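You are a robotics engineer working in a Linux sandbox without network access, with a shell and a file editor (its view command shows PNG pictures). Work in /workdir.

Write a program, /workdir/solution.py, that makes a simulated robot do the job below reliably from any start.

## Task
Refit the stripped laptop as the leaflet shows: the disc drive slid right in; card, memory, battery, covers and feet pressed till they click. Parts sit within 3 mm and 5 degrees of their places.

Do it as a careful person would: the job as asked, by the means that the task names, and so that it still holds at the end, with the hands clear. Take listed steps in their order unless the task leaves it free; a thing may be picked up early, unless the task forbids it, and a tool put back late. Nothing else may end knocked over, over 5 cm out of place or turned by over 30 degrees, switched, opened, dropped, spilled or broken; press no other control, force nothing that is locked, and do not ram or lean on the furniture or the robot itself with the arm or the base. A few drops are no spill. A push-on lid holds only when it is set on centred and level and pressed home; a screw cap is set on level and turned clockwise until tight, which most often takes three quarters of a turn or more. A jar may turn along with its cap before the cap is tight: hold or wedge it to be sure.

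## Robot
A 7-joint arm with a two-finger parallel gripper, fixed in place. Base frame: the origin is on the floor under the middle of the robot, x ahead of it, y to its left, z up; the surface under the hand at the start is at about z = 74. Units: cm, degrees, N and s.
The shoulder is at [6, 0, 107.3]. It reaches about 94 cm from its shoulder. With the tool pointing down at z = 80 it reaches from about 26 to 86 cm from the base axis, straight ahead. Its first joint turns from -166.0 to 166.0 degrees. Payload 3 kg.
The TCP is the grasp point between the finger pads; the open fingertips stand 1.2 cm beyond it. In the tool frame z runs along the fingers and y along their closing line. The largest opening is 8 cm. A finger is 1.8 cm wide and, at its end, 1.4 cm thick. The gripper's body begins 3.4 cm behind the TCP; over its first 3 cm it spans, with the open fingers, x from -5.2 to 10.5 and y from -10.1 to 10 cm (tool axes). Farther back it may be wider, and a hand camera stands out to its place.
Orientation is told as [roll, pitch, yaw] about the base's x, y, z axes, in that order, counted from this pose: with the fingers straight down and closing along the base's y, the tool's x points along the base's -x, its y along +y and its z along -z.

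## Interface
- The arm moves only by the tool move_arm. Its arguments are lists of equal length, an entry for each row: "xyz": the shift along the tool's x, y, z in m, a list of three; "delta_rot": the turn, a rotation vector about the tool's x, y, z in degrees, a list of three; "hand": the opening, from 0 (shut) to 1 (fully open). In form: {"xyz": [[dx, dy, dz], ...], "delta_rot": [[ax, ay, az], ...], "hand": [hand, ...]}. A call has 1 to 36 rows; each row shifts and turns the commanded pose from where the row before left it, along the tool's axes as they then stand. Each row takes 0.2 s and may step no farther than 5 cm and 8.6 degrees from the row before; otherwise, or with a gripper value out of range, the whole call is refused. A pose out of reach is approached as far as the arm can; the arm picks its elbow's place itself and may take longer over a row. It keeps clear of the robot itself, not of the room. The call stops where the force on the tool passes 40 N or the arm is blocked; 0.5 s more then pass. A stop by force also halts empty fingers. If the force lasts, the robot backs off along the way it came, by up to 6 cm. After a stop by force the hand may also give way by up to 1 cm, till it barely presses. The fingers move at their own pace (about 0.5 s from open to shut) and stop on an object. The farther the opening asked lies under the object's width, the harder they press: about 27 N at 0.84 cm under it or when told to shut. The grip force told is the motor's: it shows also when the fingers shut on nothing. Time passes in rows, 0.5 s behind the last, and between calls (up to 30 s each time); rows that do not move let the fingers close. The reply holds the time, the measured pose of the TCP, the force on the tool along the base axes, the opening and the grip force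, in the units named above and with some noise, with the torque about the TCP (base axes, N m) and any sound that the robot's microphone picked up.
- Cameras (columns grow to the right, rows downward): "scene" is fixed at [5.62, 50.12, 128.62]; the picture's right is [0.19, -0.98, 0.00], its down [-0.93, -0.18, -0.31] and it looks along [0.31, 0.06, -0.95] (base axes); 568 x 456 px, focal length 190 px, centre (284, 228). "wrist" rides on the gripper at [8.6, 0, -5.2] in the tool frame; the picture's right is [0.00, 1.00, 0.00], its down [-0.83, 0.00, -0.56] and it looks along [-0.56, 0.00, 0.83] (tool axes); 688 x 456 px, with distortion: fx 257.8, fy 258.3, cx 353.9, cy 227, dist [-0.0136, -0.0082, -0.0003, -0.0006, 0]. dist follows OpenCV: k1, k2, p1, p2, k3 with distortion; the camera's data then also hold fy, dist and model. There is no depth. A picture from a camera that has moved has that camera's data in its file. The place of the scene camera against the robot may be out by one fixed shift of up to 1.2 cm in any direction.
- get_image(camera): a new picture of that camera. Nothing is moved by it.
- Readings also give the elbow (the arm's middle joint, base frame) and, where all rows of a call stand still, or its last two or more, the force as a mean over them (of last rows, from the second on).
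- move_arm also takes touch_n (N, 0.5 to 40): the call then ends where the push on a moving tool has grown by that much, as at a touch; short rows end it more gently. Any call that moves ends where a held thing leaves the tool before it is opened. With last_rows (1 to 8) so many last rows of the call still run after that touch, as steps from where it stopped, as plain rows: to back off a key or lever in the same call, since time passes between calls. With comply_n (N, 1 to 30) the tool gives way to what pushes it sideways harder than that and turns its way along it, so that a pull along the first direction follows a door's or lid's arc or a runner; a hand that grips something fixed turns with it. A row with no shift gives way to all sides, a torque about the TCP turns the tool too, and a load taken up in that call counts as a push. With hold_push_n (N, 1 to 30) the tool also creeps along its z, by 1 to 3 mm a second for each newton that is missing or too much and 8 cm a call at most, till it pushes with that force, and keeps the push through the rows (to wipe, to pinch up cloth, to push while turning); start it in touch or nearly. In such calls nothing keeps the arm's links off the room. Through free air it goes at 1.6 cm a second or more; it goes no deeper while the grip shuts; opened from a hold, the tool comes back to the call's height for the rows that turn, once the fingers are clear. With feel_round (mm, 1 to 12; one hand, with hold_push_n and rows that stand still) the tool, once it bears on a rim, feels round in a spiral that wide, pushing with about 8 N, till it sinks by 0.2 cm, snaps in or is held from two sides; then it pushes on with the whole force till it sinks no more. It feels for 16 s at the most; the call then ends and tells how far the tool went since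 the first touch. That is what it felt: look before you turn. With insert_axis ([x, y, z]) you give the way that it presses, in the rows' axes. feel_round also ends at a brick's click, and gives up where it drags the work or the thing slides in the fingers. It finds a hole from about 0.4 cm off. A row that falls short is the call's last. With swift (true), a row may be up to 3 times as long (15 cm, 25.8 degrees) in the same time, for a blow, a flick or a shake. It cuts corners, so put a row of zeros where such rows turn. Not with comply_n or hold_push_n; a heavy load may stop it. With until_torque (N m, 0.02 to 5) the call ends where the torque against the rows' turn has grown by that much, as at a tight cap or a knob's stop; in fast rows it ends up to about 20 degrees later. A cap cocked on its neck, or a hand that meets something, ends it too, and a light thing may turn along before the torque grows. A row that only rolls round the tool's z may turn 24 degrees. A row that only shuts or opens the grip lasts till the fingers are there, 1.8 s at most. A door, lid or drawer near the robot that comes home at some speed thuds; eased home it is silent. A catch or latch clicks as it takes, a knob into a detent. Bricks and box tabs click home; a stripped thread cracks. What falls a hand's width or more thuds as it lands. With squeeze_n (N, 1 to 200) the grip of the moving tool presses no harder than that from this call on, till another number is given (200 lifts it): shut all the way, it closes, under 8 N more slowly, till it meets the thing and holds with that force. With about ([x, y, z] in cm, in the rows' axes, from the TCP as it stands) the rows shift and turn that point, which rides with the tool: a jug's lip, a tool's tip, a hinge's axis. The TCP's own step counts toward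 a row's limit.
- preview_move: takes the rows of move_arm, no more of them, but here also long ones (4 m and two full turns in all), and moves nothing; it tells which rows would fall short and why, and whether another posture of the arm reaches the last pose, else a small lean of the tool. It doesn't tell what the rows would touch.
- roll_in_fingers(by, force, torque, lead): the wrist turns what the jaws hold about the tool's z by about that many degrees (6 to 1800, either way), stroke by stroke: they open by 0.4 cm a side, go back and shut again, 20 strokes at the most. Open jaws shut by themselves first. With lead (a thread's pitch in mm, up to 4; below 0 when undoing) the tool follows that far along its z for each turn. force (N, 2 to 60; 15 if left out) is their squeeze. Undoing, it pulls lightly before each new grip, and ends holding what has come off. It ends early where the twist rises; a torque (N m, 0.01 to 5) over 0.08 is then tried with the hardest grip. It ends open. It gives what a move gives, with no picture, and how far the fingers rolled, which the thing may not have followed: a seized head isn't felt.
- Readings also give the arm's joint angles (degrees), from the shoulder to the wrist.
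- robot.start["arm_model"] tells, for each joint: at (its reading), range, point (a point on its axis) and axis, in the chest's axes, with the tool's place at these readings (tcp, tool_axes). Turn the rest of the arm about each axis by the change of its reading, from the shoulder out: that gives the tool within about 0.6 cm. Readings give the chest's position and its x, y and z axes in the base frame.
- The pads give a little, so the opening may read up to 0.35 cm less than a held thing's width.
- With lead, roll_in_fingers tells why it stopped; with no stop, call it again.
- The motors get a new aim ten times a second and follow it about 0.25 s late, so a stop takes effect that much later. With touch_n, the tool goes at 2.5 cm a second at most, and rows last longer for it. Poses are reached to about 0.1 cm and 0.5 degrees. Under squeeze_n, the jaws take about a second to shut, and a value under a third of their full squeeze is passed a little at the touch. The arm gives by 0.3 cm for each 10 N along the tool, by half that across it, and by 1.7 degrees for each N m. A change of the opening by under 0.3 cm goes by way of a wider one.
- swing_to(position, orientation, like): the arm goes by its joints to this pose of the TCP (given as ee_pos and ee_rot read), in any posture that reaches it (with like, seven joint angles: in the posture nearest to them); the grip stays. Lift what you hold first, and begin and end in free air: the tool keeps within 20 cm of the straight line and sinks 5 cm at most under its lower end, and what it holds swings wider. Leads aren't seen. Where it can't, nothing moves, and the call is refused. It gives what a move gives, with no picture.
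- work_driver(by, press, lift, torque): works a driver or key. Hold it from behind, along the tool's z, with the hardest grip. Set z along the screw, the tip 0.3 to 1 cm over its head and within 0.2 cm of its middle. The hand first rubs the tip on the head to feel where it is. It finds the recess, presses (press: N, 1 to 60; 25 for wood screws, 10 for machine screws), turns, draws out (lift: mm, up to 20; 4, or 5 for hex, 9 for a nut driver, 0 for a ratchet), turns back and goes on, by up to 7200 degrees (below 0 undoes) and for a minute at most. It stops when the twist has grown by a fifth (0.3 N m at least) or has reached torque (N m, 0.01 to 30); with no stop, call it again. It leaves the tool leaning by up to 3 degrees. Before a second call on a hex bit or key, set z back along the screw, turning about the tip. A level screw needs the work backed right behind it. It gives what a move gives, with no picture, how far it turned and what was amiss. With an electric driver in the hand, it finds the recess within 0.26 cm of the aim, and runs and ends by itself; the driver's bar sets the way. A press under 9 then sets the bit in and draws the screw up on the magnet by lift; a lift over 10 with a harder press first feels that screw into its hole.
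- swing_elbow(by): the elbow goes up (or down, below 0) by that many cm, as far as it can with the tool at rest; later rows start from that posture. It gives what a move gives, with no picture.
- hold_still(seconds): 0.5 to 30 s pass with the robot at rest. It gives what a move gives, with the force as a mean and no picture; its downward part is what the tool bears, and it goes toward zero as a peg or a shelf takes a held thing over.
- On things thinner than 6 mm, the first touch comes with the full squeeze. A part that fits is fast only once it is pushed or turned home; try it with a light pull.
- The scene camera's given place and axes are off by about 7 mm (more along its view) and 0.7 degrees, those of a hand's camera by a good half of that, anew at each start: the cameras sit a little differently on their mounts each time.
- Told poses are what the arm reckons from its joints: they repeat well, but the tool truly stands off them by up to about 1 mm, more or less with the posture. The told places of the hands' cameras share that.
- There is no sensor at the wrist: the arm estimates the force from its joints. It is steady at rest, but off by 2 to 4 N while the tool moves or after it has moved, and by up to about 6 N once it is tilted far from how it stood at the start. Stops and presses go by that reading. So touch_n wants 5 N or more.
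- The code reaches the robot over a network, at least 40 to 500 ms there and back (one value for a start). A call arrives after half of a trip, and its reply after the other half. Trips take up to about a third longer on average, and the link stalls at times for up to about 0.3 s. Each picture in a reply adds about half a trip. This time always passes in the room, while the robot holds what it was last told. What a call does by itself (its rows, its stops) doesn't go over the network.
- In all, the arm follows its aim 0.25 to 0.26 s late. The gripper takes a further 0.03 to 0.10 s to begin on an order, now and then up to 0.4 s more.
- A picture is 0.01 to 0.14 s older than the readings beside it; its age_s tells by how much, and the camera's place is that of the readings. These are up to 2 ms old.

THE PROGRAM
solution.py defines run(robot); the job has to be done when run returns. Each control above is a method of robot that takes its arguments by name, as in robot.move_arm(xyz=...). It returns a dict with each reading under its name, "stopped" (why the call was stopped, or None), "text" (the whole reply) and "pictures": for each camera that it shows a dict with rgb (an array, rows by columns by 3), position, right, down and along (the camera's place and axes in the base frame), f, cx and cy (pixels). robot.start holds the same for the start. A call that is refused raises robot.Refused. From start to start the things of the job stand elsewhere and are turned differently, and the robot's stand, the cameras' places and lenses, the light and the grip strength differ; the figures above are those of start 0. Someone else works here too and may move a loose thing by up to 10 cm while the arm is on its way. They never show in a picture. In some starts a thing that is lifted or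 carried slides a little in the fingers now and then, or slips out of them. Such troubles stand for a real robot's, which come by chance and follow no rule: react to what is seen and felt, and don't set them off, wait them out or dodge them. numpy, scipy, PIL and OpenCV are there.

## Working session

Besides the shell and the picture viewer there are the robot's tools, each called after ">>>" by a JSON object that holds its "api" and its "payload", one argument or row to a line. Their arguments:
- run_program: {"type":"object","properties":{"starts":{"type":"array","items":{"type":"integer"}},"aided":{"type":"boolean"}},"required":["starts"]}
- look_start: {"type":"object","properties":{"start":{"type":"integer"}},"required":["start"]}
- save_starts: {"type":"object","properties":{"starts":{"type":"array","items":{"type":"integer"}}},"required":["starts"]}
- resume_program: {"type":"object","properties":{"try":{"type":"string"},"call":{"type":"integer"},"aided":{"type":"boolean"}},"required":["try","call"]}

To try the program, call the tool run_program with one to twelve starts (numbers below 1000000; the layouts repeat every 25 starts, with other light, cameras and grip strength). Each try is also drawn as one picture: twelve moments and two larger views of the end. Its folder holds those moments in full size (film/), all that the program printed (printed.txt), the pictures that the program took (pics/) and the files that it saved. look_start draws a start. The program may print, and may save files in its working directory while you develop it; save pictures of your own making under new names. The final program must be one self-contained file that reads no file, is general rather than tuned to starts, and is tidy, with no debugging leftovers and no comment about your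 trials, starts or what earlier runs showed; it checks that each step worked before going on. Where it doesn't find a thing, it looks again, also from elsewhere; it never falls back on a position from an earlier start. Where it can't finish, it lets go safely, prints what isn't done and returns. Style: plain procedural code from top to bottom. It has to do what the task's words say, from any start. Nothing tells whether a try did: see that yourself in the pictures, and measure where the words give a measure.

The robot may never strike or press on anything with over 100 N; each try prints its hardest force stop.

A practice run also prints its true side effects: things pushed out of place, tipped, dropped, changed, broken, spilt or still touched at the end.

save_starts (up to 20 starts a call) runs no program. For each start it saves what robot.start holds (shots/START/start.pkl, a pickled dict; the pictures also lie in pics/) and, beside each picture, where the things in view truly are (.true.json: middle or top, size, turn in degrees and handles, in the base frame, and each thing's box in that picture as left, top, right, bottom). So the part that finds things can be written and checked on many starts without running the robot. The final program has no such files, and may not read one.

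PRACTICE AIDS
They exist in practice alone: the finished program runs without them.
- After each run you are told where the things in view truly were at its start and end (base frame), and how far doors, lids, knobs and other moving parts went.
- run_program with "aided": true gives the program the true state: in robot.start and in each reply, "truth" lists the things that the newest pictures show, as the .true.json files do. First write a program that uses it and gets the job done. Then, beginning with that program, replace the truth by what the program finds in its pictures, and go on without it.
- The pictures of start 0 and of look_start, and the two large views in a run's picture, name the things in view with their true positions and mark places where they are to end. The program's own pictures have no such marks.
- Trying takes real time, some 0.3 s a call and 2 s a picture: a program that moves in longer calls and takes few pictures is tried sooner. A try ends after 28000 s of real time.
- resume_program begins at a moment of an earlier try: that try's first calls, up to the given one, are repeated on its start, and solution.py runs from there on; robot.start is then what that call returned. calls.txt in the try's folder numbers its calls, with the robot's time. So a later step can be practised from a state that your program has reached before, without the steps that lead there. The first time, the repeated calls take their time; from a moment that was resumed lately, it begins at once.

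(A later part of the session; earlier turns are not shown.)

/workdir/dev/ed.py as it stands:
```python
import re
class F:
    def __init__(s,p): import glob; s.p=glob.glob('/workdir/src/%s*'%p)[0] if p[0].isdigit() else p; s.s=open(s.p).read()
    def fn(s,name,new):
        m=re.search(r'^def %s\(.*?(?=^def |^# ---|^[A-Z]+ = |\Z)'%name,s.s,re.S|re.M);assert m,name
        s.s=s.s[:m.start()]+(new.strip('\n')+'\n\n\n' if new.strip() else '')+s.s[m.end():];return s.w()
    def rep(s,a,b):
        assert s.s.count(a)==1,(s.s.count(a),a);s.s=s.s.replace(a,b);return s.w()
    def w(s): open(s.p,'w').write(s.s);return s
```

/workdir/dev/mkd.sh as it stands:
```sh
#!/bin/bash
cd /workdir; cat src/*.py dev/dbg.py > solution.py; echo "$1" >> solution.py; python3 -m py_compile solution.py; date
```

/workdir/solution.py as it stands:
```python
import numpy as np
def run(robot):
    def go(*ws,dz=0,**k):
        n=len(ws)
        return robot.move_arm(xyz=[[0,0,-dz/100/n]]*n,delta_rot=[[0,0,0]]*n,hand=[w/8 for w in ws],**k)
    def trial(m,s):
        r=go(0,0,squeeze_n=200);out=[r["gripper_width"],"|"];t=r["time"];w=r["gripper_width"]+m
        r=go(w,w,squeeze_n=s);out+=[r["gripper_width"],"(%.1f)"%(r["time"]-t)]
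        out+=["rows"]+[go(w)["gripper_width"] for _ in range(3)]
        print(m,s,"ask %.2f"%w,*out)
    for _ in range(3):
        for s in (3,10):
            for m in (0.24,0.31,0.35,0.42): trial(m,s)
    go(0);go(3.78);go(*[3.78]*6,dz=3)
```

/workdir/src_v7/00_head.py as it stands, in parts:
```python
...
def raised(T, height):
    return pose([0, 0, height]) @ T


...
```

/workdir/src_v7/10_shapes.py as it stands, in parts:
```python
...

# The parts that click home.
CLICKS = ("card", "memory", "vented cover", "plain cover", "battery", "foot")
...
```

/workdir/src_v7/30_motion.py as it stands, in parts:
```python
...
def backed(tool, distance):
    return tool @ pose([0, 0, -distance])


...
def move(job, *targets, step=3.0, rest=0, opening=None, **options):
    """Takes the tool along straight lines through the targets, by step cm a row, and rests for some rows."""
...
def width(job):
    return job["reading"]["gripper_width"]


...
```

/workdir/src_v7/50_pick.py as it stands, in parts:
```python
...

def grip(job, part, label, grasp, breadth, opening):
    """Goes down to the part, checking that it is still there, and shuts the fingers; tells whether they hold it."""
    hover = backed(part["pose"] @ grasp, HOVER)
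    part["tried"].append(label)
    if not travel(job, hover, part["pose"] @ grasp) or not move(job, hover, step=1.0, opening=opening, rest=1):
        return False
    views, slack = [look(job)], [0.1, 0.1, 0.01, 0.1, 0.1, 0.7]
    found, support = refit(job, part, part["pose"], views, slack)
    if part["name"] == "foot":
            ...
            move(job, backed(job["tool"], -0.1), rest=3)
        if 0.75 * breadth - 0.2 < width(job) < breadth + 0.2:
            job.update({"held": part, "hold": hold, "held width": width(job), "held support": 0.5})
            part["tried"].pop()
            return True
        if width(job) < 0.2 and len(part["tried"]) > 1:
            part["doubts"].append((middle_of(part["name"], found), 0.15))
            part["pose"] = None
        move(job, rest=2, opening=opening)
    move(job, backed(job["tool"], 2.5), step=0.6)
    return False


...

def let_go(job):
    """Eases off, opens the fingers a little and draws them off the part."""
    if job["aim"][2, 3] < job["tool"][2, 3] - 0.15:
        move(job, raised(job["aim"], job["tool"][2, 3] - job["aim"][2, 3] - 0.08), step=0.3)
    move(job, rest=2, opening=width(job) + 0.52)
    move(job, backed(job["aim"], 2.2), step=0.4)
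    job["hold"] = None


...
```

```bash
cd /workdir; python - <<'EOF'
exec(open('dev/ed.py').read())
f=F('50')
f.fn('let_go','''def let_go(job):
    """Eases off and lets go of the part; the fingers open only a little, for the bays are narrow."""
    if job["aim"][2, 3] < job["tool"][2, 3] - 0.15:
        move(job, raised(job["aim"], job["tool"][2, 3] - job["aim"][2, 3] - 0.08), step=0.3)
    widest = BAY_OPENING if width(job) < BAY_OPENING - 0.12 else 8
    draw_off(job, min(width(job) + 0.52, widest))
    job["hold"] = None
''')
f=F('50')
f.rep('''def grip(job, part, label''','''def draw_off(job, opening):
    """Opens the fingers gently and draws them back; if they jam in a bay and bear the laptop, it opens them less."""
    start = job["aim"]
    for less in (0, 0.12, 0.3):
        move(job, rest=6, opening=opening - less, squeeze_n=3)
        move(job, backed(start, 0.7), step=0.35)
        if job["reading"]["contact_force"][2] > -8:
            break
        move(job, start, step=0.35)
    move(job, backed(start, 2.3), step=0.4, squeeze_n=200)


def grip(job, part, label''')
f=F('50')
f.rep('''        move(job, rest=2, opening=opening)
    move(job, backed(job["tool"], 2.5), step=0.6)
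    return False''','''        draw_off(job, opening)
    else:
        move(job, backed(job["tool"], 2.5), step=0.6)
    return False''')
f=F('10')
f.rep('''# The parts that click home.''','''# The widest opening that leaves the fingers some play between the walls of the processor's bay.
BAY_OPENING = 3.76

# The parts that click home.''')
EOF
diff -r src src_v7; dev/mkd.sh "LIMIT=2400;GO_ON=False;VERBOSE=True;ONLY=[0,1,2,3]"
```

```text
diff -r src/10_shapes.py src_v7/10_shapes.py
219,221d218
< # The widest opening that leaves the fingers some play between the walls of the processor's bay.
< BAY_OPENING = 3.76
< 
diff -r src/50_pick.py src_v7/50_pick.py
102,113d101
< def draw_off(job, opening):
<     """Opens the fingers gently and draws them back; if they jam in a bay and bear the laptop, it opens them less."""
<     start = job["aim"]
<     for less in (0, 0.12, 0.3):
<         move(job, rest=6, opening=opening - less, squeeze_n=3)
<         move(job, backed(start, 0.7), step=0.35)
<         if job["reading"]["contact_force"][2] > -8:
<             break
<         move(job, start, step=0.35)
<     move(job, backed(start, 2.3), step=0.4, squeeze_n=200)
< 
< 
144,146c132,133
<         draw_off(job, opening)
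<     else:
<         move(job, backed(job["tool"], 2.5), step=0.6)
---
>         move(job, rest=2, opening=opening)
>     move(job, backed(job["tool"], 2.5), step=0.6)
180c167
<     """Eases off and lets go of the part; the fingers open only a little, for the bays are narrow."""
---
>     """Eases off, opens the fingers a little and draws them off the part."""
183,184c170,171
<     widest = BAY_OPENING if width(job) < BAY_OPENING - 0.12 else 8
<     draw_off(job, min(width(job) + 0.52, widest))
---
>     move(job, rest=2, opening=width(job) + 0.52)
>     move(job, backed(job["aim"], 2.2), step=0.4)
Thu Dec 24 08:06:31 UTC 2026
```

>>> {"api": "run_program", "payload": {
  "starts": [605,522,517,502]
}}

```text
start 605: the program ran to its end; ended at 446 s after 234 calls; force stops 0; side effects: none; picture: runs/063_start605/film.png
truly, at the start (base frame, cm): laptop processor middle [43.8, 7.5, 75.5], turned -48.0 degrees; heat pipe middle [23.7, 66.5, 75.9], turned -45.0 degrees; laptop fan middle [48.6, 2.7, 75.8], turned -45.0 degrees; small solid-state disk middle [59.3, 4.4, 75.7], turned 41.0 degrees; slim disc drive middle [10.2, 48.5, 76.2], turned -45.0 degrees; wireless card middle [53.8, -2.3, 75.5], turned -46.0 degrees; laptop memory stick middle [48.6, 13.1, 75.4], turned -41.0 degrees; laptop memory stick middle [55.6, 10.7, 75.4], turned -45.0 degrees; long battery pack middle [-3.7, 65.1, 75.1], turned -101.0 degrees; vented bay cover middle [19.3, 58.2, 75.8], turned -44.0 degrees; plain bay cover middle [65.7, 21.5, 75.8], turned -48.0 degrees; push-in foot middle [52.5, 46.1, 74.8], turned -103.0 degrees; push-in foot middle [71.2, 36.5, 74.8], turned 122.0 degrees; stripped laptop middle [35.0, 33.6, 75.6], turned -45.0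 degrees
truly, at the end (base frame, cm): heat pipe middle [40.6, 30.8, 76.3], turned -44.0 degrees; laptop fan middle [43.4, 26.0, 76.2], turned -45.0 degrees; small solid-state disk middle [59.3, 4.4, 75.7], turned 41.0 degrees; slim disc drive middle [10.2, 48.5, 76.2], turned -45.0 degrees; wireless card middle [39.2, 29.0, 76.4], turned -44.0 degrees; laptop memory stick middle [48.6, 13.1, 75.4], turned -41.0 degrees; laptop memory stick middle [55.6, 10.7, 75.4], turned -45.0 degrees; long battery pack middle [-3.7, 65.1, 75.1], turned -101.0 degrees; vented bay cover middle [19.3, 58.2, 75.8], turned -44.0 degrees; plain bay cover middle [65.7, 21.5, 75.8], turned -48.0 degrees; push-in foot middle [52.5, 46.1, 74.8], turned -103.0 degrees; push-in foot middle [71.2, 36.5, 74.8], turned 122.0 degrees; stripped laptop middle [34.9, 33.7, 75.6], turned -45.0 degrees; leaflet middle [59.9, 61.5, 87.3], turned -42.0 degrees
0 processor 39 OK grip put_ insp:0.02,-0,0.04,0.57,-0.57,-0.37
1 fan 75 OK grip put_ insp:0.03,-0.12,-0.05,-2.5,-0.41,-0.44 pres insp:0.04,0.12,-0.09,-1.1,-0.47,-0.42
2 heat pipe 133 OK grip put_ insp:0.04,0.01,0.04,0.77,-0.19,0.03
3 card 179 OK grip put_ insp:-0,0,0.15,0.23,-0.32,0.35 snap pres
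fitted 4 clicks 1 calls 234 t 445.5 real 372 L [34.93 33.64 74.03] -44.95

start 522: the program ran to its end; ended at 406 s after 240 calls; force stops 1, the hardest at 40 N; side effects: none; picture: runs/063_start522/film.png
truly, at the start (base frame, cm): laptop processor middle [42.8, 22.6, 75.5], turned -45.0 degrees; heat pipe middle [23.7, 80.6, 75.9], turned -45.0 degrees; laptop fan middle [48.6, 16.8, 75.8], turned -45.0 degrees; small solid-state disk middle [60.0, 18.7, 75.7], turned 45.0 degrees; slim disc drive middle [10.2, 62.6, 76.2], turned -45.0 degrees; wireless card middle [55.1, 12.8, 75.1], turned -40.0 degrees; laptop memory stick middle [48.3, 27.0, 75.4], turned -40.0 degrees; laptop memory stick middle [55.2, 24.6, 75.4], turned -70.0 degrees; long battery pack middle [-2.8, 77.7, 75.2], turned 15.0 degrees; vented bay cover middle [19.7, 72.9, 75.8], turned -48.0 degrees; plain bay cover middle [65.5, 35.6, 75.8], turned -45.0 degrees; push-in foot middle [47.3, 63.0, 74.8], turned -58.0 degrees; push-in foot middle [72.1, 25.1, 75.1], turned 23.0 degrees; stripped laptop middle [35.0, 47.7, 75.6], turned -45.0 degrees
truly, at the end (base frame, cm): laptop processor middle [36.3, 48.1, 76.1], turned -45.0 degrees; heat pipe middle [40.5, 45.1, 76.3], turned -44.0 degrees; laptop fan middle [43.2, 40.0, 76.2], turned -45.0 degrees; small solid-state disk middle [60.0, 18.7, 75.7], turned 45.0 degrees; slim disc drive middle [10.2, 62.6, 76.2], turned -45.0 degrees; wireless card middle [39.1, 43.2, 76.4], turned -45.0 degrees; laptop memory stick middle [48.3, 27.0, 75.4], turned -40.0 degrees; laptop memory stick middle [55.2, 24.6, 75.4], turned -70.0 degrees; long battery pack middle [-2.8, 77.7, 75.2], turned 15.0 degrees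; vented bay cover middle [19.7, 72.9, 75.8], turned -48.0 degrees; plain bay cover middle [65.5, 35.6, 75.8], turned -45.0 degrees; push-in foot middle [47.3, 63.0, 74.8], turned -58.0 degrees; push-in foot middle [72.1, 25.1, 75.1], turned 23.0 degrees; stripped laptop middle [34.9, 47.9, 75.6], turned -45.0 degrees; leaflet middle [62.8, 72.0, 87.3], turned -50.0 degrees
0 processor 38 OK grip put_ insp:0.02,-0.01,0.03,0.11,-0.53,-0.35
1 fan 76 OK grip put_ insp:0.02,-0.07,-0.06,-1.8,-0.02,-0.23
2 heat pipe 111 OK grip put_ insp:-0.02,-0.03,0.08,-0.01,0.06,0.42
3 card 165 OK grip:False sear grip FORCE#219 put_ insp:0.02,0,0.16,-0.13,0.23,0.44 snap pres
fitted 4 clicks 1 calls 240 t 406.0 real 374 L [34.84 47.96 73.93] -45.23

start 517: the program ran to its end; ended at 378 s after 241 calls; force stops 1, the hardest at 40 N; side effects: none; picture: runs/063_start517/film.png
truly, at the start (base frame, cm): laptop processor middle [32.7, -10.3, 75.3], turned -90.0 degrees; heat pipe middle [58.8, 45.3, 75.9], turned -90.0 degrees; laptop fan middle [31.3, -17.5, 75.8], turned -90.0 degrees; small solid-state disk middle [40.6, -24.1, 75.7], turned 1.0 degrees; slim disc drive middle [33.2, 38.9, 76.2], turned 88.0 degrees; wireless card middle [32.8, -25.3, 75.1], turned -91.0 degrees; laptop memory stick middle [45.1, -11.0, 75.1], turned -106.0 degrees; laptop memory stick middle [40.7, -16.5, 75.4], turned -90.0 degrees; long battery pack middle [38.1, 62.1, 75.1], turned -19.0 degrees; vented bay cover middle [49.7, 42.2, 75.8], turned -90.0 degrees; plain bay cover middle [56.5, -16.2, 75.8], turned -90.0 degrees; push-in foot middle [28.4, 7.1, 74.8], turned 79.0 degrees; push-in foot middle [62.2, 7.1, 74.8], turned -141.0 degrees; stripped laptop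 middle [43.5, 14.0, 75.6], turned -90.0 degrees
truly, at the end (base frame, cm): heat pipe middle [45.3, 8.2, 76.3], turned -90.0 degrees; laptop fan middle [43.7, 2.8, 76.2], turned -90.0 degrees; small solid-state disk middle [40.6, -24.1, 75.7], turned 1.0 degrees; slim disc drive middle [33.2, 38.9, 76.2], turned 88.0 degrees; wireless card middle [43.2, 7.9, 76.4], turned -91.0 degrees; laptop memory stick middle [45.1, -11.0, 75.1], turned -106.0 degrees; laptop memory stick middle [40.7, -16.5, 75.4], turned -90.0 degrees; long battery pack middle [38.1, 62.1, 75.1], turned -19.0 degrees; vented bay cover middle [49.7, 42.2, 75.8], turned -90.0 degrees; plain bay cover middle [56.5, -16.2, 75.8], turned -90.0 degrees; push-in foot middle [28.4, 7.1, 74.8], turned 79.0 degrees; push-in foot middle [62.2, 7.1, 74.8], turned -141.0 degrees; stripped laptop middle [43.5, 14.2, 75.6], turned -90.0 degrees; leaflet middle [80.1, 9.9, 87.3], turned -86.0 degrees
0 processor 40 OK grip put_ insp:0.06,-0,0.03,0.39,-0.95,0.28
1 fan 82 OK grip put_ insp:0,-0.17,-0.09,-1.6,0.18,-0.26
2 heat pipe 133 OK grip put_ insp:0,-0.02,0.04,0.76,-0.08,-0.48
3 card 187 OK grip FORCE#217 put_ insp:-0.01,0.03,0.15,-0.08,-0.1,-0.81 snap pres
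fitted 4 clicks 1 calls 241 t 377.4 real 361 L [43.43 14.14 74.02] -90.05

start 502: the program ran to its end; ended at 367 s after 216 calls; force stops 0; side effects: none; picture: runs/063_start502/film.png
truly, at the start (base frame, cm): laptop processor middle [31.2, -14.9, 75.5], turned -88.0 degrees; heat pipe middle [58.8, 40.3, 75.9], turned -90.0 degrees; laptop fan middle [31.6, -22.3, 75.8], turned -89.0 degrees; small solid-state disk middle [40.7, -29.2, 75.7], turned 0.0 degrees; slim disc drive middle [35.3, 39.2, 76.2], turned 4.0 degrees; wireless card middle [31.7, -29.4, 75.5], turned -100.0 degrees; laptop memory stick middle [39.7, -15.2, 75.4], turned -89.0 degrees; laptop memory stick middle [40.8, -21.1, 75.4], turned -92.0 degrees; long battery pack middle [36.1, 58.0, 75.3], turned 63.0 degrees; vented bay cover middle [50.0, 37.1, 75.8], turned -87.0 degrees; plain bay cover middle [56.5, -21.2, 75.8], turned -90.0 degrees; push-in foot middle [62.2, 8.5, 74.8], turned 87.0 degrees; push-in foot middle [60.4, 14.2, 74.8], turned 19.0 degrees; stripped laptop middle [43.5, 9.0, 75.6], turned -90.0 degrees; leaflet middle [76.5, 0.1, 87.3], turned -88.0 degrees
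truly, at the end (base frame, cm): heat pipe middle [45.3, 3.1, 76.3], turned -89.0 degrees; laptop fan middle [43.7, -2.3, 76.2], turned -90.0 degrees; small solid-state disk middle [40.7, -29.2, 75.7], turned 0.0 degrees; slim disc drive middle [35.3, 39.2, 76.2], turned 4.0 degrees; wireless card middle [43.1, 2.9, 76.4], turned -91.0 degrees; laptop memory stick middle [39.7, -15.2, 75.4], turned -89.0 degrees; laptop memory stick middle [40.8, -21.1, 75.4], turned -92.0 degrees; long battery pack middle [36.1, 58.0, 75.3], turned 63.0 degrees; vented bay cover middle [50.0, 37.1, 75.8], turned -87.0 degrees; plain bay cover middle [56.5, -21.2, 75.8], turned -90.0 degrees; push-in foot middle [62.2, 8.5, 74.8], turned 87.0 degrees; push-in foot middle [60.4, 14.2, 74.8], turned 19.0 degrees; stripped laptop middle [43.4, 9.2, 75.6], turned -90.0 degrees; leaflet middle [76.5, 0.1, 87.3], turned -88.0 degrees
0 processor 41 OK grip put_ insp:0.04,-0.03,0.04,0.51,-0.5,-0.31
1 fan 82 OK grip put_ insp:0.03,-0.14,-0.09,-0,-0.38,-0.57
2 heat pipe 116 OK grip put_ insp:0.08,0.01,0.1,0.25,0.05,-0.04
3 card 165 OK grip put_ insp:0.03,0.01,0.16,-0.01,-0.18,-0.76 snap pres
fitted 4 clicks 1 calls 216 t 366.6 real 344 L [43.37  9.08 73.98] -90.30
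```

```bash
cd /workdir; for r in runs/063_*; do echo "== $r"; grep -B5 -e "-> put_in" $r/log.txt | grep "#" | cut -c1-130; done
```

```text
== runs/063_start502
  #72 mo t134 [ 0.64  1.17  3.19 -0.2   1.2  -0.55] F [-0.5  1.1 -0.9] w 3.39
  #73 mo t136 [ 0.64  1.18  3.21 -0.2   1.2  -0.55] F [-0.4  1.  -1.4] w 3.8
  #74 mo t137 [ 0.7   1.13  3.96 -0.1   1.2  -0.55] F [-0.2  1.3 -2. ] w 3.8
  #75 mo t138 [ 0.67  1.13  5.52 -0.2   1.2  -0.55] F [ 0.7  1.8 -2.5] w 3.8
  #106 mo t188 [11.39  0.29  3.82  0.5  -0.7  89.87] F [-0.9  0.2  0.2] w 4.72
  #107 mo t190 [11.39  0.29  3.82  0.5  -0.7  89.87] F [-0.8  0.1  0.2] w 5.22
  #108 mo t192 [11.4   0.28  4.5   0.5  -0.7  89.87] F [-0.7  0.1 -0.2] w 5.22
  #109 mo t194 [11.41  0.31  6.11  0.5  -0.7  89.87] F [-1.9  1.1 -1.5] w 5.22
  #147 mo t257 [   1.13    1.24    4.14   -0.4    -0.1  -179.47] F [-0.   1.3 -1.8] w 3.54
  #148 mo t259 [   1.15    1.25    4.12   -0.7    -0.2  -179.57] F [-0.7  0.6  0.1] w 4.18
  #149 mo t261 [   1.15    1.24    4.87   -0.8    -0.2  -179.57] F [-1.1  0.5 -2. ] w 3.7
  #150 mo t263 [   1.14    1.25    6.4    -0.8    -0.2  -179.57] F [-0.8  1.4 -1.4] w 3.7
  #191 mo t330 [ 6.28 -0.25  3.95 -0.1   0.7  89.44] F [-1.4  2.1 -1. ] w 2.61
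  #192 mo t332 [ 6.29 -0.25  3.96  0.3   0.4  89.44] F [-0.3  2.6 -0.3] w 3.11
  #193 mo t334 [ 6.3  -0.28  4.62  0.3   0.5  89.44] F [-1.6  1.5 -0.8] w 3.11
  #194 mo t335 [ 6.29 -0.28  6.26  0.3   0.5  89.44] F [-0.5  1.5  0.9] w 3.11
== runs/063_start517
  #69 mo t124 [ 0.8   0.91  3.6  -0.1  -9.8  90.55] F [-1.1 -0.8  1.8] w 3.41
  #70 mo t126 [ 0.8   0.93  3.61 -0.3  -9.8  90.53] F [-0.7 -0.4  1.4] w 3.81
  #71 mo t128 [ 0.81  0.75  4.29 -0.3  -9.8  90.53] F [-0.1  0.7  1.2] w 3.81
  #72 mo t129 [ 0.75  0.48  5.84 -0.3  -9.8  90.53] F [-0.3 -0.3  1.2] w 3.81
  #121 mo t204 [11.42  0.16  3.77  0.4  -8.6  89.22] F [ 0.  -0.5  3.2] w 4.71
  #122 mo t206 [11.42  0.16  3.72  0.4  -8.6  89.12] F [ 0.5 -0.8  2.8] w 5.21
  #123 mo t207 [11.43  0.04  4.36  0.4  -8.6  89.12] F [-0.2 -0.6  2.3] w 5.21
  #124 mo t209 [11.35 -0.15  5.97  0.4  -8.6  89.12] F [ 0.3 -0.4  1. ] w 5.21
  #166 mo t270 [   1.08    1.17    3.61   -0.3     0.4  -179.66] F [0.7 0.7 1.9] w 3.52
  #167 mo t272 [   1.08    1.18    3.62   -0.3     0.4  -179.66] F [0.7 0.5 2.4] w 3.67
  #168 mo t273 [   1.06    1.18    4.28   -0.3     0.4  -179.66] F [ 0.2 -1.2  0.9] w 3.67
  #169 mo t275 [   1.11    1.18    5.89   -0.3     0.4  -179.66] F [1.8 0.1 2.4] w 3.67
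  #216 mo t343 [ 6.33 -0.25  4.02 -0.2  -2.   88.69] F [-1.9 -0.5  1.7] w 2.57
  #217 mo t344 [ 6.4  -0.3   4.08  0.   -2.1  88.59] F [-0.6 -1.1  3.7] w 3.56 ('stopped in row 1', 'the force on the tool passed 
  #218 mo t345 [ 6.25 -0.21  4.64 -0.1  -2.1  88.69] F [ 0.7 -1.9  1.3] w 2.97
  #219 mo t347 [ 6.3  -0.3   6.18 -0.   -2.1  88.69] F [ 1.4 -1.   0.6] w 3.08
== runs/063_start522
  #66 mo t126 [ 0.85  1.18  3.54  0.   -0.2  89.87] F [ 1.  -0.1 -0.1] w 3.39
  #67 mo t128 [ 0.8   1.16  3.49  0.1  -0.2  89.87] F [ 0.8  0.4 -1.1] w 3.78
  #68 mo t129 [ 0.79  1.15  4.22  0.1  -0.2  89.87] F [ 1.3 -0.4 -1.3] w 3.78
  #69 mo t131 [ 0.77  1.17  5.83  0.1  -0.2  89.87] F [ 1.3  0.6 -1.1] w 3.78
  #101 mo t182 [11.41  0.34  3.76  0.2  -0.3  89.74] F [-0.1  0.4 -0.9] w 4.72
  #102 mo t185 [11.38  0.36  3.78  0.2  -0.3  89.84] F [ 0.2  0.9 -1.1] w 5.32
  #103 mo t186 [11.38  0.35  4.41  0.2  -0.3  89.84] F [ 0.6  1.3 -1.4] w 5.32
  #104 mo t188 [11.4   0.36  6.01  0.2  -0.3  89.84] F [ 0.3  1.1 -1.8] w 5.32
  #146 mo t269 [ 1.73  1.23  3.9   0.26 36.6   1.24] F [ 0.6 -0.1 -0.4] w 3.53
  #147 mo t271 [ 1.73  1.22  3.89  0.26 36.6   1.24] F [ 0.3  0.1 -0. ] w 3.74
  #148 mo t272 [ 2.16  1.24  4.43  0.26 36.6   1.24] F [0.6 0.7 0.1] w 3.74
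  #149 mo t274 [ 3.11  1.26  5.68  0.26 36.6   1.24] F [ 0.1  0.5 -0.6] w 3.74
  #218 mo t374 [ 6.31  0.72  4.02  0.    0.   90.54] F [-0.9  0.7  0.4] w 2.59
  #219 mo t375 [ 6.34  0.72  4.08  0.2  -0.1  90.44] F [-0.   0.1  1.8] w 3.46 ('stopped in row 1', 'the force on the tool passed 
  #220 mo t376 [ 6.38  0.71  4.64 -0.4  -0.2  90.44] F [ 0.3  1.2 -0.7] w 3.18
  #221 mo t378 [ 6.37  0.7   6.2  -0.4  -0.2  90.44] F [ 0.7  0.9 -0.5] w 3.18
== runs/063_start605
  #65 mo t144 [ 0.73  1.18  3.25  0.4  -0.   -0.77] F [ 0.1 -0.4  0.8] w 3.38
  #66 mo t146 [ 0.73  1.19  3.26  0.4  -0.   -0.77] F [-0.2 -0.6  1.4] w 3.72
  #67 mo t148 [ 0.73  1.19  3.98  0.5  -0.   -0.77] F [0.  0.  1.4] w 3.91
  #68 mo t150 [ 0.74  1.16  5.53  0.5  -0.   -0.77] F [ 0.1 -0.4 -0.3] w 3.8
  #102 mo t209 [11.41  0.34  3.8  -0.   -0.5  89.76] F [-0.1  0.1  1. ] w 4.7
  #103 mo t211 [11.42  0.35  3.8  -0.   -0.5  89.76] F [ 0.  -0.1  1.3] w 5.17
  #104 mo t212 [11.43  0.34  4.49 -0.   -0.4  89.76] F [-0.2  0.6  0.6] w 5.17
  #105 mo t214 [11.4   0.36  6.13 -0.   -0.5  89.76] F [-0.   0.6  0.5] w 5.17
  #161 mo t317 [   1.09    1.2     3.62   -0.3     0.3  -179.45] F [-1.8 -0.6  1.5] w 3.53
  #162 mo t319 [   1.07    1.19    3.62   -0.4     0.7  -179.45] F [-0.5  0.   1.6] w 3.82
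  #163 mo t321 [   1.09    1.23    4.29   -0.5     0.7  -179.45] F [-0.4 -0.1  0.7] w 3.76
  #164 mo t323 [   1.09    1.17    5.87   -0.5     0.7  -179.45] F [-0.6  0.3  1.1] w 3.76
  #209 mo t404 [ 6.29 -0.31  3.98 -0.5   0.   90.37] F [ 0.1 -0.5  1.2] w 2.58
  #210 mo t406 [ 6.27 -0.31  4.   -0.4   0.   90.27] F [ 1.  -0.5  1.4] w 3.09
  #211 mo t407 [ 6.27 -0.28  4.63 -0.4  -0.1  90.27] F [-0.1  0.1  1.5] w 3.09
  #212 mo t409 [ 6.27 -0.29  6.28 -0.4   0.   90.27] F [-0.8 -0.3  1.6] w 3.09
```

```bash
cd /workdir; cat > solution.py <<'EOF'
import numpy as np
def run(robot):
    def go(*ws,dz=0,**k):
        n=len(ws)
        return robot.move_arm(xyz=[[0,0,-dz/100/n]]*n,delta_rot=[[0,0,0]]*n,hand=[w/8 for w in ws],**k)
    from scipy.spatial.transform import Rotation as R
    p0=np.array(robot.start["ee_pos"])-[0,0,0.04];M=R.from_euler("xyz",robot.start["ee_rot"],degrees=True).as_matrix()@np.diag([-1,1,-1])
    res={}
    def trial(m,s,pre):
        r=go(0,0,squeeze_n=200);w=r["gripper_width"]+m
        if pre: r=go(0,0,squeeze_n=s)
        t=r["time"]
        r=go(w,w,squeeze_n=s)
        res.setdefault((m,s,pre),[]).append("%s%.2f(%.1f)"%("STOP" if r["stopped"] else "",r["gripper_width"]-w,r["time"]-t))
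        if r["stopped"]:
            robot.move_arm(xyz=[(M.T@(p0-r["ee_pos"])/100).tolist()],delta_rot=[[0,0,0]],hand=[w/8])
    for _ in range(10):
        for a in ((0.52,3,0),(0.52,200,0),(0.52,3,1),(0.38,3,0),(0.38,200,0),(0.52,12,0)): trial(*a)
    for k,v in res.items(): print(k,*v)
    go(*[3.1]*6,dz=3)
EOF
```

```text
(no output)
```

>>> {"api": "resume_program", "payload": {
  "try": "063_start517",
  "call": 216
}}

```text
start 517: the program ran to its end; ended at 518 s after 132 calls; force stops 1, the hardest at 40 N; side effects: none; picture: runs/064_start517/film.png
truly, at the start (base frame, cm): laptop processor middle [32.7, -10.3, 75.3], turned -90.0 degrees; heat pipe middle [58.8, 45.3, 75.9], turned -90.0 degrees; laptop fan middle [31.3, -17.5, 75.8], turned -90.0 degrees; small solid-state disk middle [40.6, -24.1, 75.7], turned 1.0 degrees; slim disc drive middle [33.2, 38.9, 76.2], turned 88.0 degrees; wireless card middle [32.8, -25.3, 75.1], turned -91.0 degrees; laptop memory stick middle [45.1, -11.0, 75.1], turned -106.0 degrees; laptop memory stick middle [40.7, -16.5, 75.4], turned -90.0 degrees; long battery pack middle [38.1, 62.1, 75.1], turned -19.0 degrees; vented bay cover middle [49.7, 42.2, 75.8], turned -90.0 degrees; plain bay cover middle [56.5, -16.2, 75.8], turned -90.0 degrees; push-in foot middle [28.4, 7.1, 74.8], turned 79.0 degrees; push-in foot middle [62.2, 7.1, 74.8], turned -141.0 degrees; stripped laptop middle [43.5, 14.0, 75.6], turned -90.0 degrees
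truly, at the end (base frame, cm): laptop processor middle [44.7, 13.3, 76.1], turned -90.0 degrees; heat pipe middle [45.3, 8.2, 76.3], turned -90.0 degrees; laptop fan middle [43.7, 2.8, 76.2], turned -90.0 degrees; small solid-state disk middle [40.6, -24.1, 75.7], turned 1.0 degrees; wireless card middle [43.2, 7.9, 76.5], turned -91.0 degrees; laptop memory stick middle [45.1, -11.0, 75.1], turned -106.0 degrees; laptop memory stick middle [40.7, -16.5, 75.4], turned -90.0 degrees; vented bay cover middle [49.7, 42.2, 75.8], turned -90.0 degrees; plain bay cover middle [56.5, -16.2, 75.8], turned -90.0 degrees; push-in foot middle [62.2, 7.1, 74.8], turned -141.0 degrees; stripped laptop middle [43.5, 14.2, 75.6], turned -90.0 degrees; leaflet middle [80.1, 9.9, 87.3], turned -86.0 degrees
(0.52, 3, 0) STOP0.39(0.9) 0.07(1.3) 0.07(1.8) 0.07(1.3) 0.07(1.3) 0.07(1.8) -0.06(1.8) 0.03(1.5) 0.07(1.1) 0.07(1.3)
(0.52, 200, 0) 0.07(1.4) 0.07(1.3) 0.07(1.3) 0.07(1.1) 0.07(1.5) 0.07(1.3) 0.07(1.3) 0.07(1.3) 0.07(1.3) 0.07(1.3)
(0.52, 3, 1) 0.03(1.7) -0.06(2.4) 0.07(1.3) 0.07(1.3) 0.07(1.3) 0.07(1.3) -0.19(1.6) 0.07(1.3) 0.07(1.1) 0.07(1.3)
(0.38, 3, 0) 0.13(1.5) 0.08(1.6) 0.04(1.3) 0.02(1.3) 0.02(1.2) 0.02(1.9) 0.02(1.3) 0.02(1.6) 0.02(1.3) 0.02(1.3)
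(0.38, 200, 0) 0.02(1.3) 0.02(1.3) 0.02(1.3) 0.02(1.5) 0.02(1.2) 0.02(1.2) 0.02(1.2) 0.02(1.3) 0.02(1.1) 0.02(1.1)
(0.52, 12, 0) -0.08(1.8) 0.07(1.9) 0.12(1.9) 0.07(1.3) 0.07(1.3) 0.07(1.8) 0.12(1.9) 0.07(1.3) 0.07(1.3) 0.07(1.3)
```

```bash
cd /workdir; python - <<'EOF'
exec(open('dev/ed.py').read())
F('50').fn('let_go','''def let_go(job):
    """Eases off and lets go of the part; the fingers open only a little, for the bays are narrow."""
    if job["aim"][2, 3] < job["tool"][2, 3] - 0.15:
        move(job, raised(job["aim"], job["tool"][2, 3] - job["aim"][2, 3] - 0.08), step=0.3)
    tight = 0.12 < BAY_OPENING - width(job) < 0.52
    draw_off(job, BAY_OPENING if tight else width(job) + 0.52, tight)
    job["hold"] = None
''')
F('50').fn('draw_off','''def draw_off(job, opening, tight):
    """Opens the fingers and draws them back; if they jam in a bay and bear the laptop, it opens them less.

    Where room is tight they get a light squeeze, with which they come to rest nearer to the opening asked.
    """
    start = job["aim"]
    for less in (0, 0.12, 0.3):
        move(job, opening=opening - less, **({"rest": 6, "squeeze_n": 3} if tight else {"rest": 2}))
        move(job, backed(start, 0.7), step=0.35)
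        if job["reading"]["contact_force"][2] > -8:
            break
        move(job, start, step=0.35)
    move(job, backed(start, 2.3), step=0.4, squeeze_n=200)
''')
F('50').rep('        draw_off(job, opening)\n','        draw_off(job, opening, opening < breadth + 0.5)\n')
EOF
sed -n 100,195p src/50_pick.py; dev/mkd.sh "LIMIT=2400;GO_ON=False;VERBOSE=True;ONLY=[2];BAY_OPENING=4.3;RESUME='/workdir/runs/063_start605/job2_133.pkl'
_do=draw_off
def draw_off(job,o,t): return _do(job,4.2,True)"; ls runs/063_start605/job*
```

```text
def draw_off(job, opening, tight):
    """Opens the fingers and draws them back; if they jam in a bay and bear the laptop, it opens them less.

    Where room is tight they get a light squeeze, with which they come to rest nearer to the opening asked.
    """
    start = job["aim"]
    for less in (0, 0.12, 0.3):
        move(job, opening=opening - less, **({"rest": 6, "squeeze_n": 3} if tight else {"rest": 2}))
        move(job, backed(start, 0.7), step=0.35)
        if job["reading"]["contact_force"][2] > -8:
            break
        move(job, start, step=0.35)
    move(job, backed(start, 2.3), step=0.4, squeeze_n=200)


def grip(job, part, label, grasp, breadth, opening):
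    """Goes down to the part, checking that it is still there, and shuts the fingers; tells whether they hold it."""
    hover = backed(part["pose"] @ grasp, HOVER)
    part["tried"].append(label)
    if not travel(job, hover, part["pose"] @ grasp) or not move(job, hover, step=1.0, opening=opening, rest=1):
        return False
    views, slack = [look(job)], [0.1, 0.1, 0.01, 0.1, 0.1, 0.7]
    found, support = refit(job, part, part["pose"], views, slack)
    if part["name"] == "foot":
        support = max(support, refit(job, part, found @ FOOT_ROLLS[1], views, slack)[1])
    if support < 0.35 - doubt(part, found):
        part["tried"].pop()
        part["doubts"].append((middle_of(part["name"], found), 0.08))
        return False
    part["pose"], target, spare = found, found @ grasp, 0.5 - label[2]
    among_stands = min(2.2, job["laptop"][2, 3] + 1.7 + TIP - target[2, 3])
    if ease_in(job, target, target[:3, 2], max(0.55 + spare / 2, among_stands), give=0.15) < 0.33 + spare / 2:
        if (job["aim"] - job["tool"])[:3, 3] @ target[:3, 2] > 0.06:
            move(job, backed(job["tool"], 0.03))
        hold = inverse(job["tool"]) @ found
        hold[1, 3] = inverse(grasp)[1, 3]
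        if not move(job, rest=3, opening=0):
            move(job, backed(job["tool"], -0.1), rest=3)
        if 0.75 * breadth - 0.2 < width(job) < breadth + 0.2:
            job.update({"held": part, "hold": hold, "held width": width(job), "held support": 0.5})
            part["tried"].pop()
            return True
        if width(job) < 0.2 and len(part["tried"]) > 1:
            part["doubts"].append((middle_of(part["name"], found), 0.15))
            part["pose"] = None
        draw_off(job, opening, opening < breadth + 0.5)
    else:
        move(job, backed(job["tool"], 2.5), step=0.6)
    return False


def holding(job):
    """Whether the part is still in the fingers; if it has slipped out, its place is no longer known."""
    if job["hold"] is not None and width(job) < min(0.2, job["held width"] / 2):
        job["hold"] = job["held"]["pose"] = None
    return job["hold"] is not None


def sideways(job):
    """Whether the fingers hold the part by its top and its underside."""
    return abs(job["hold"][1, 2]) > 0.69


def track_held(job, part, view):
    """Brings the part's pose in the hand up to date, for it may slide there; tells whether it is still held well."""
    if not holding(job):
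        return False
    thing, axes = SHAPES[part["name"]], view["tool"][:3, :3]
    found, support = fit(thing, view["tool"] @ job["hold"], [view], [0.15, 0.08, 0.04, 0.4, 2, 1], axes=axes)
    if support < 0.8 * job["held support"]:
        guesses = [view["tool"] @ pose([x, 0, z]) @ turn([0, pitch, 0], [0, 0, 1]) @ job["hold"]
                   for x, z, pitch in grid(np.arange(-1.2, 1.3, 0.3), (-0.5, -0.25, 0, 0.25), (-24, -16, -8, 0, 8, 16, 24))]
        fits = [fit(thing, T, [view], [0.3, 0.1, 0.2, 3, 6, 2], axes=axes) for T in guesses]
        gains = [better - support - 0.012 * length(gap(found, other)[3:]) for other, better in fits]
        if max(gains) > (0.3 if part["name"] == "foot" else 0.08):
            found, support = fits[np.argmax(gains)]
    job["hold"], job["held support"], part["pose"] = inverse(view["tool"]) @ found, support, found
    return support > 0.25 and abs(width(job) - job["held width"]) < 0.7


def let_go(job):
    """Eases off and lets go of the part; the fingers open only a little, for the bays are narrow."""
    if job["aim"][2, 3] < job["tool"][2, 3] - 0.15:
        move(job, raised(job["aim"], job["tool"][2, 3] - job["aim"][2, 3] - 0.08), step=0.3)
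    tight = 0.12 < BAY_OPENING - width(job) < 0.52
    draw_off(job, BAY_OPENING if tight else width(job) + 0.52, tight)
    job["hold"] = None


def draw_near(job, part, distance=4.5):
    """Draws a part toward the robot, but not toward the bench's edge, with the shut fingertips on its top."""
    solids, things = SHAPES[part["name"]]["solids"], things_besides(job, part)
    tops = [[*(low + high)[:2] / 2, high[2]] for low, high in solids if high[2] > solids[:, 1, 2].max() - 0.1]
    top = min(apply(part["pose"], tops), key=lambda point: length(point - middle_of(part["name"], part["pose"])))
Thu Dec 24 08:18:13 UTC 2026
runs/063_start605/job0_39.pkl
runs/063_start605/job1_75.pkl
runs/063_start605/job2_133.pkl
runs/063_start605/job3_179.pkl
```

```bash
cd /workdir; sed -i 's/_do(job,4.2,True)/_do(job,4.09,True)/' solution.py; tail -3 solution.py
```

```text
LIMIT=2400;GO_ON=False;VERBOSE=True;ONLY=[2];BAY_OPENING=4.3;RESUME='/workdir/runs/063_start605/job2_133.pkl'
_do=draw_off
def draw_off(job,o,t): return _do(job,4.09,True)
```

>>> {"api": "resume_program", "payload": {
  "try": "063_start605",
  "call": 133
}}

```text
start 605: the program ran to its end; ended at 377 s after 56 calls; force stops 0; side effects: none; picture: runs/065_start605/film.png
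truly, at the start (base frame, cm): laptop processor middle [43.8, 7.5, 75.5], turned -48.0 degrees; heat pipe middle [23.7, 66.5, 75.9], turned -45.0 degrees; laptop fan middle [48.6, 2.7, 75.8], turned -45.0 degrees; small solid-state disk middle [59.3, 4.4, 75.7], turned 41.0 degrees; slim disc drive middle [10.2, 48.5, 76.2], turned -45.0 degrees; wireless card middle [53.8, -2.3, 75.5], turned -46.0 degrees; laptop memory stick middle [48.6, 13.1, 75.4], turned -41.0 degrees; laptop memory stick middle [55.6, 10.7, 75.4], turned -45.0 degrees; long battery pack middle [-3.7, 65.1, 75.1], turned -101.0 degrees; vented bay cover middle [19.3, 58.2, 75.8], turned -44.0 degrees; plain bay cover middle [65.7, 21.5, 75.8], turned -48.0 degrees; push-in foot middle [52.5, 46.1, 74.8], turned -103.0 degrees; push-in foot middle [71.2, 36.5, 74.8], turned 122.0 degrees; stripped laptop middle [35.0, 33.6, 75.6], turned -45.0 degrees
truly, at the end (base frame, cm): heat pipe middle [40.6, 30.7, 76.3], turned -44.0 degrees; laptop fan middle [43.5, 25.9, 76.2], turned -45.0 degrees; small solid-state disk middle [59.3, 4.4, 75.7], turned 41.0 degrees; slim disc drive middle [10.2, 48.5, 76.2], turned -45.0 degrees; wireless card middle [53.8, -2.3, 75.5], turned -46.0 degrees; laptop memory stick middle [48.6, 13.1, 75.4], turned -41.0 degrees; laptop memory stick middle [55.6, 10.7, 75.4], turned -45.0 degrees; long battery pack middle [-3.7, 65.1, 75.1], turned -101.0 degrees; vented bay cover middle [19.3, 58.2, 75.8], turned -44.0 degrees; plain bay cover middle [65.7, 21.5, 75.8], turned -48.0 degrees; push-in foot middle [52.5, 46.1, 74.8], turned -103.0 degrees; push-in foot middle [71.2, 36.5, 74.8], turned 122.0 degrees; stripped laptop middle [35.0, 33.6, 75.6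], turned -45.0 degrees; leaflet middle [59.9, 61.5, 87.3], turned -42.0 degrees
2 heat pipe 133 OK grip put_ insp:0.01,0,0.07,0.71,0.03,-0.22
fitted 3 clicks 0 calls 189 t 375.7 real 82 L [35.01 33.56 74.03] -44.70
```

```bash
cd /workdir; grep -B14 -e "-> put_in" runs/065_start605/log.txt | cut -c1-130
```

```text
  #157 mo t316 [   1.11    1.27    4.06   -0.4    -0.1  -179.78] F [-0.5 -1.3  1. ] w 3.53
  #158 mo t318 [   1.05    1.21    4.06   -0.4    -0.1  -179.68] F [ 0.5 -0.1  1. ] w 3.53
  #159 mo t319 [   1.05    1.21    3.83   -0.4    -0.1  -179.78] F [ 0.8 -0.9  1.1] w 3.53
  #160 mo t320 [   1.06    1.17    3.63   -0.4    -0.1  -179.78] F [-0.1 -1.1  1. ] w 3.53
  ease_in [   1.09    1.21    3.25   -0.48    0.12 -179.71] (0.8, np.float64(0.36)) left 0.38
  #161 mo t323 [   1.05    1.18    3.63   -0.4    -0.1  -179.68] F [-0.2 -0.8  1.5] w 3.93
  #162 mo t324 [   1.06    1.1     3.76   -0.3    -0.   -179.78] F [  0.4  -1.3 -14.1] w 3.93
  #163 mo t326 [   1.03    1.15    3.74   -0.3    -0.1  -179.78] F [ 0.7 -5.5  1.3] w 3.93
  #164 mo t328 [   1.03    1.17    3.74   -0.3    -0.1  -179.78] F [ 0.9 -6.1  3.5] w 3.93
  #165 mo t330 [   1.05    1.16    3.87   -0.7     0.1  -179.78] F [  0.6   0.3 -12.7] w 3.93
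  #166 mo t332 [   1.05    1.2     3.75   -0.3     0.1  -179.78] F [ 0.1 -6.9  2.9] w 3.93
  #167 mo t335 [   1.08    1.21    3.6    -0.4     0.1  -179.78] F [ 0.1 -0.8  1.3] w 3.65
  #168 mo t337 [   1.06    1.15    4.29   -0.5     0.1  -179.78] F [-0.7 -0.8  0.5] w 3.76
  #169 mo t339 [   1.05    1.18    5.88   -0.5     0.1  -179.78] F [-0.2 -0.6  0.3] w 3.76
-> put_in True
```

```bash
cd /workdir; cp -r src src_v8; dev/mkd.sh "LIMIT=4000;GO_ON=False;VERBOSE=False"
```

```text
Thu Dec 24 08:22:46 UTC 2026
```

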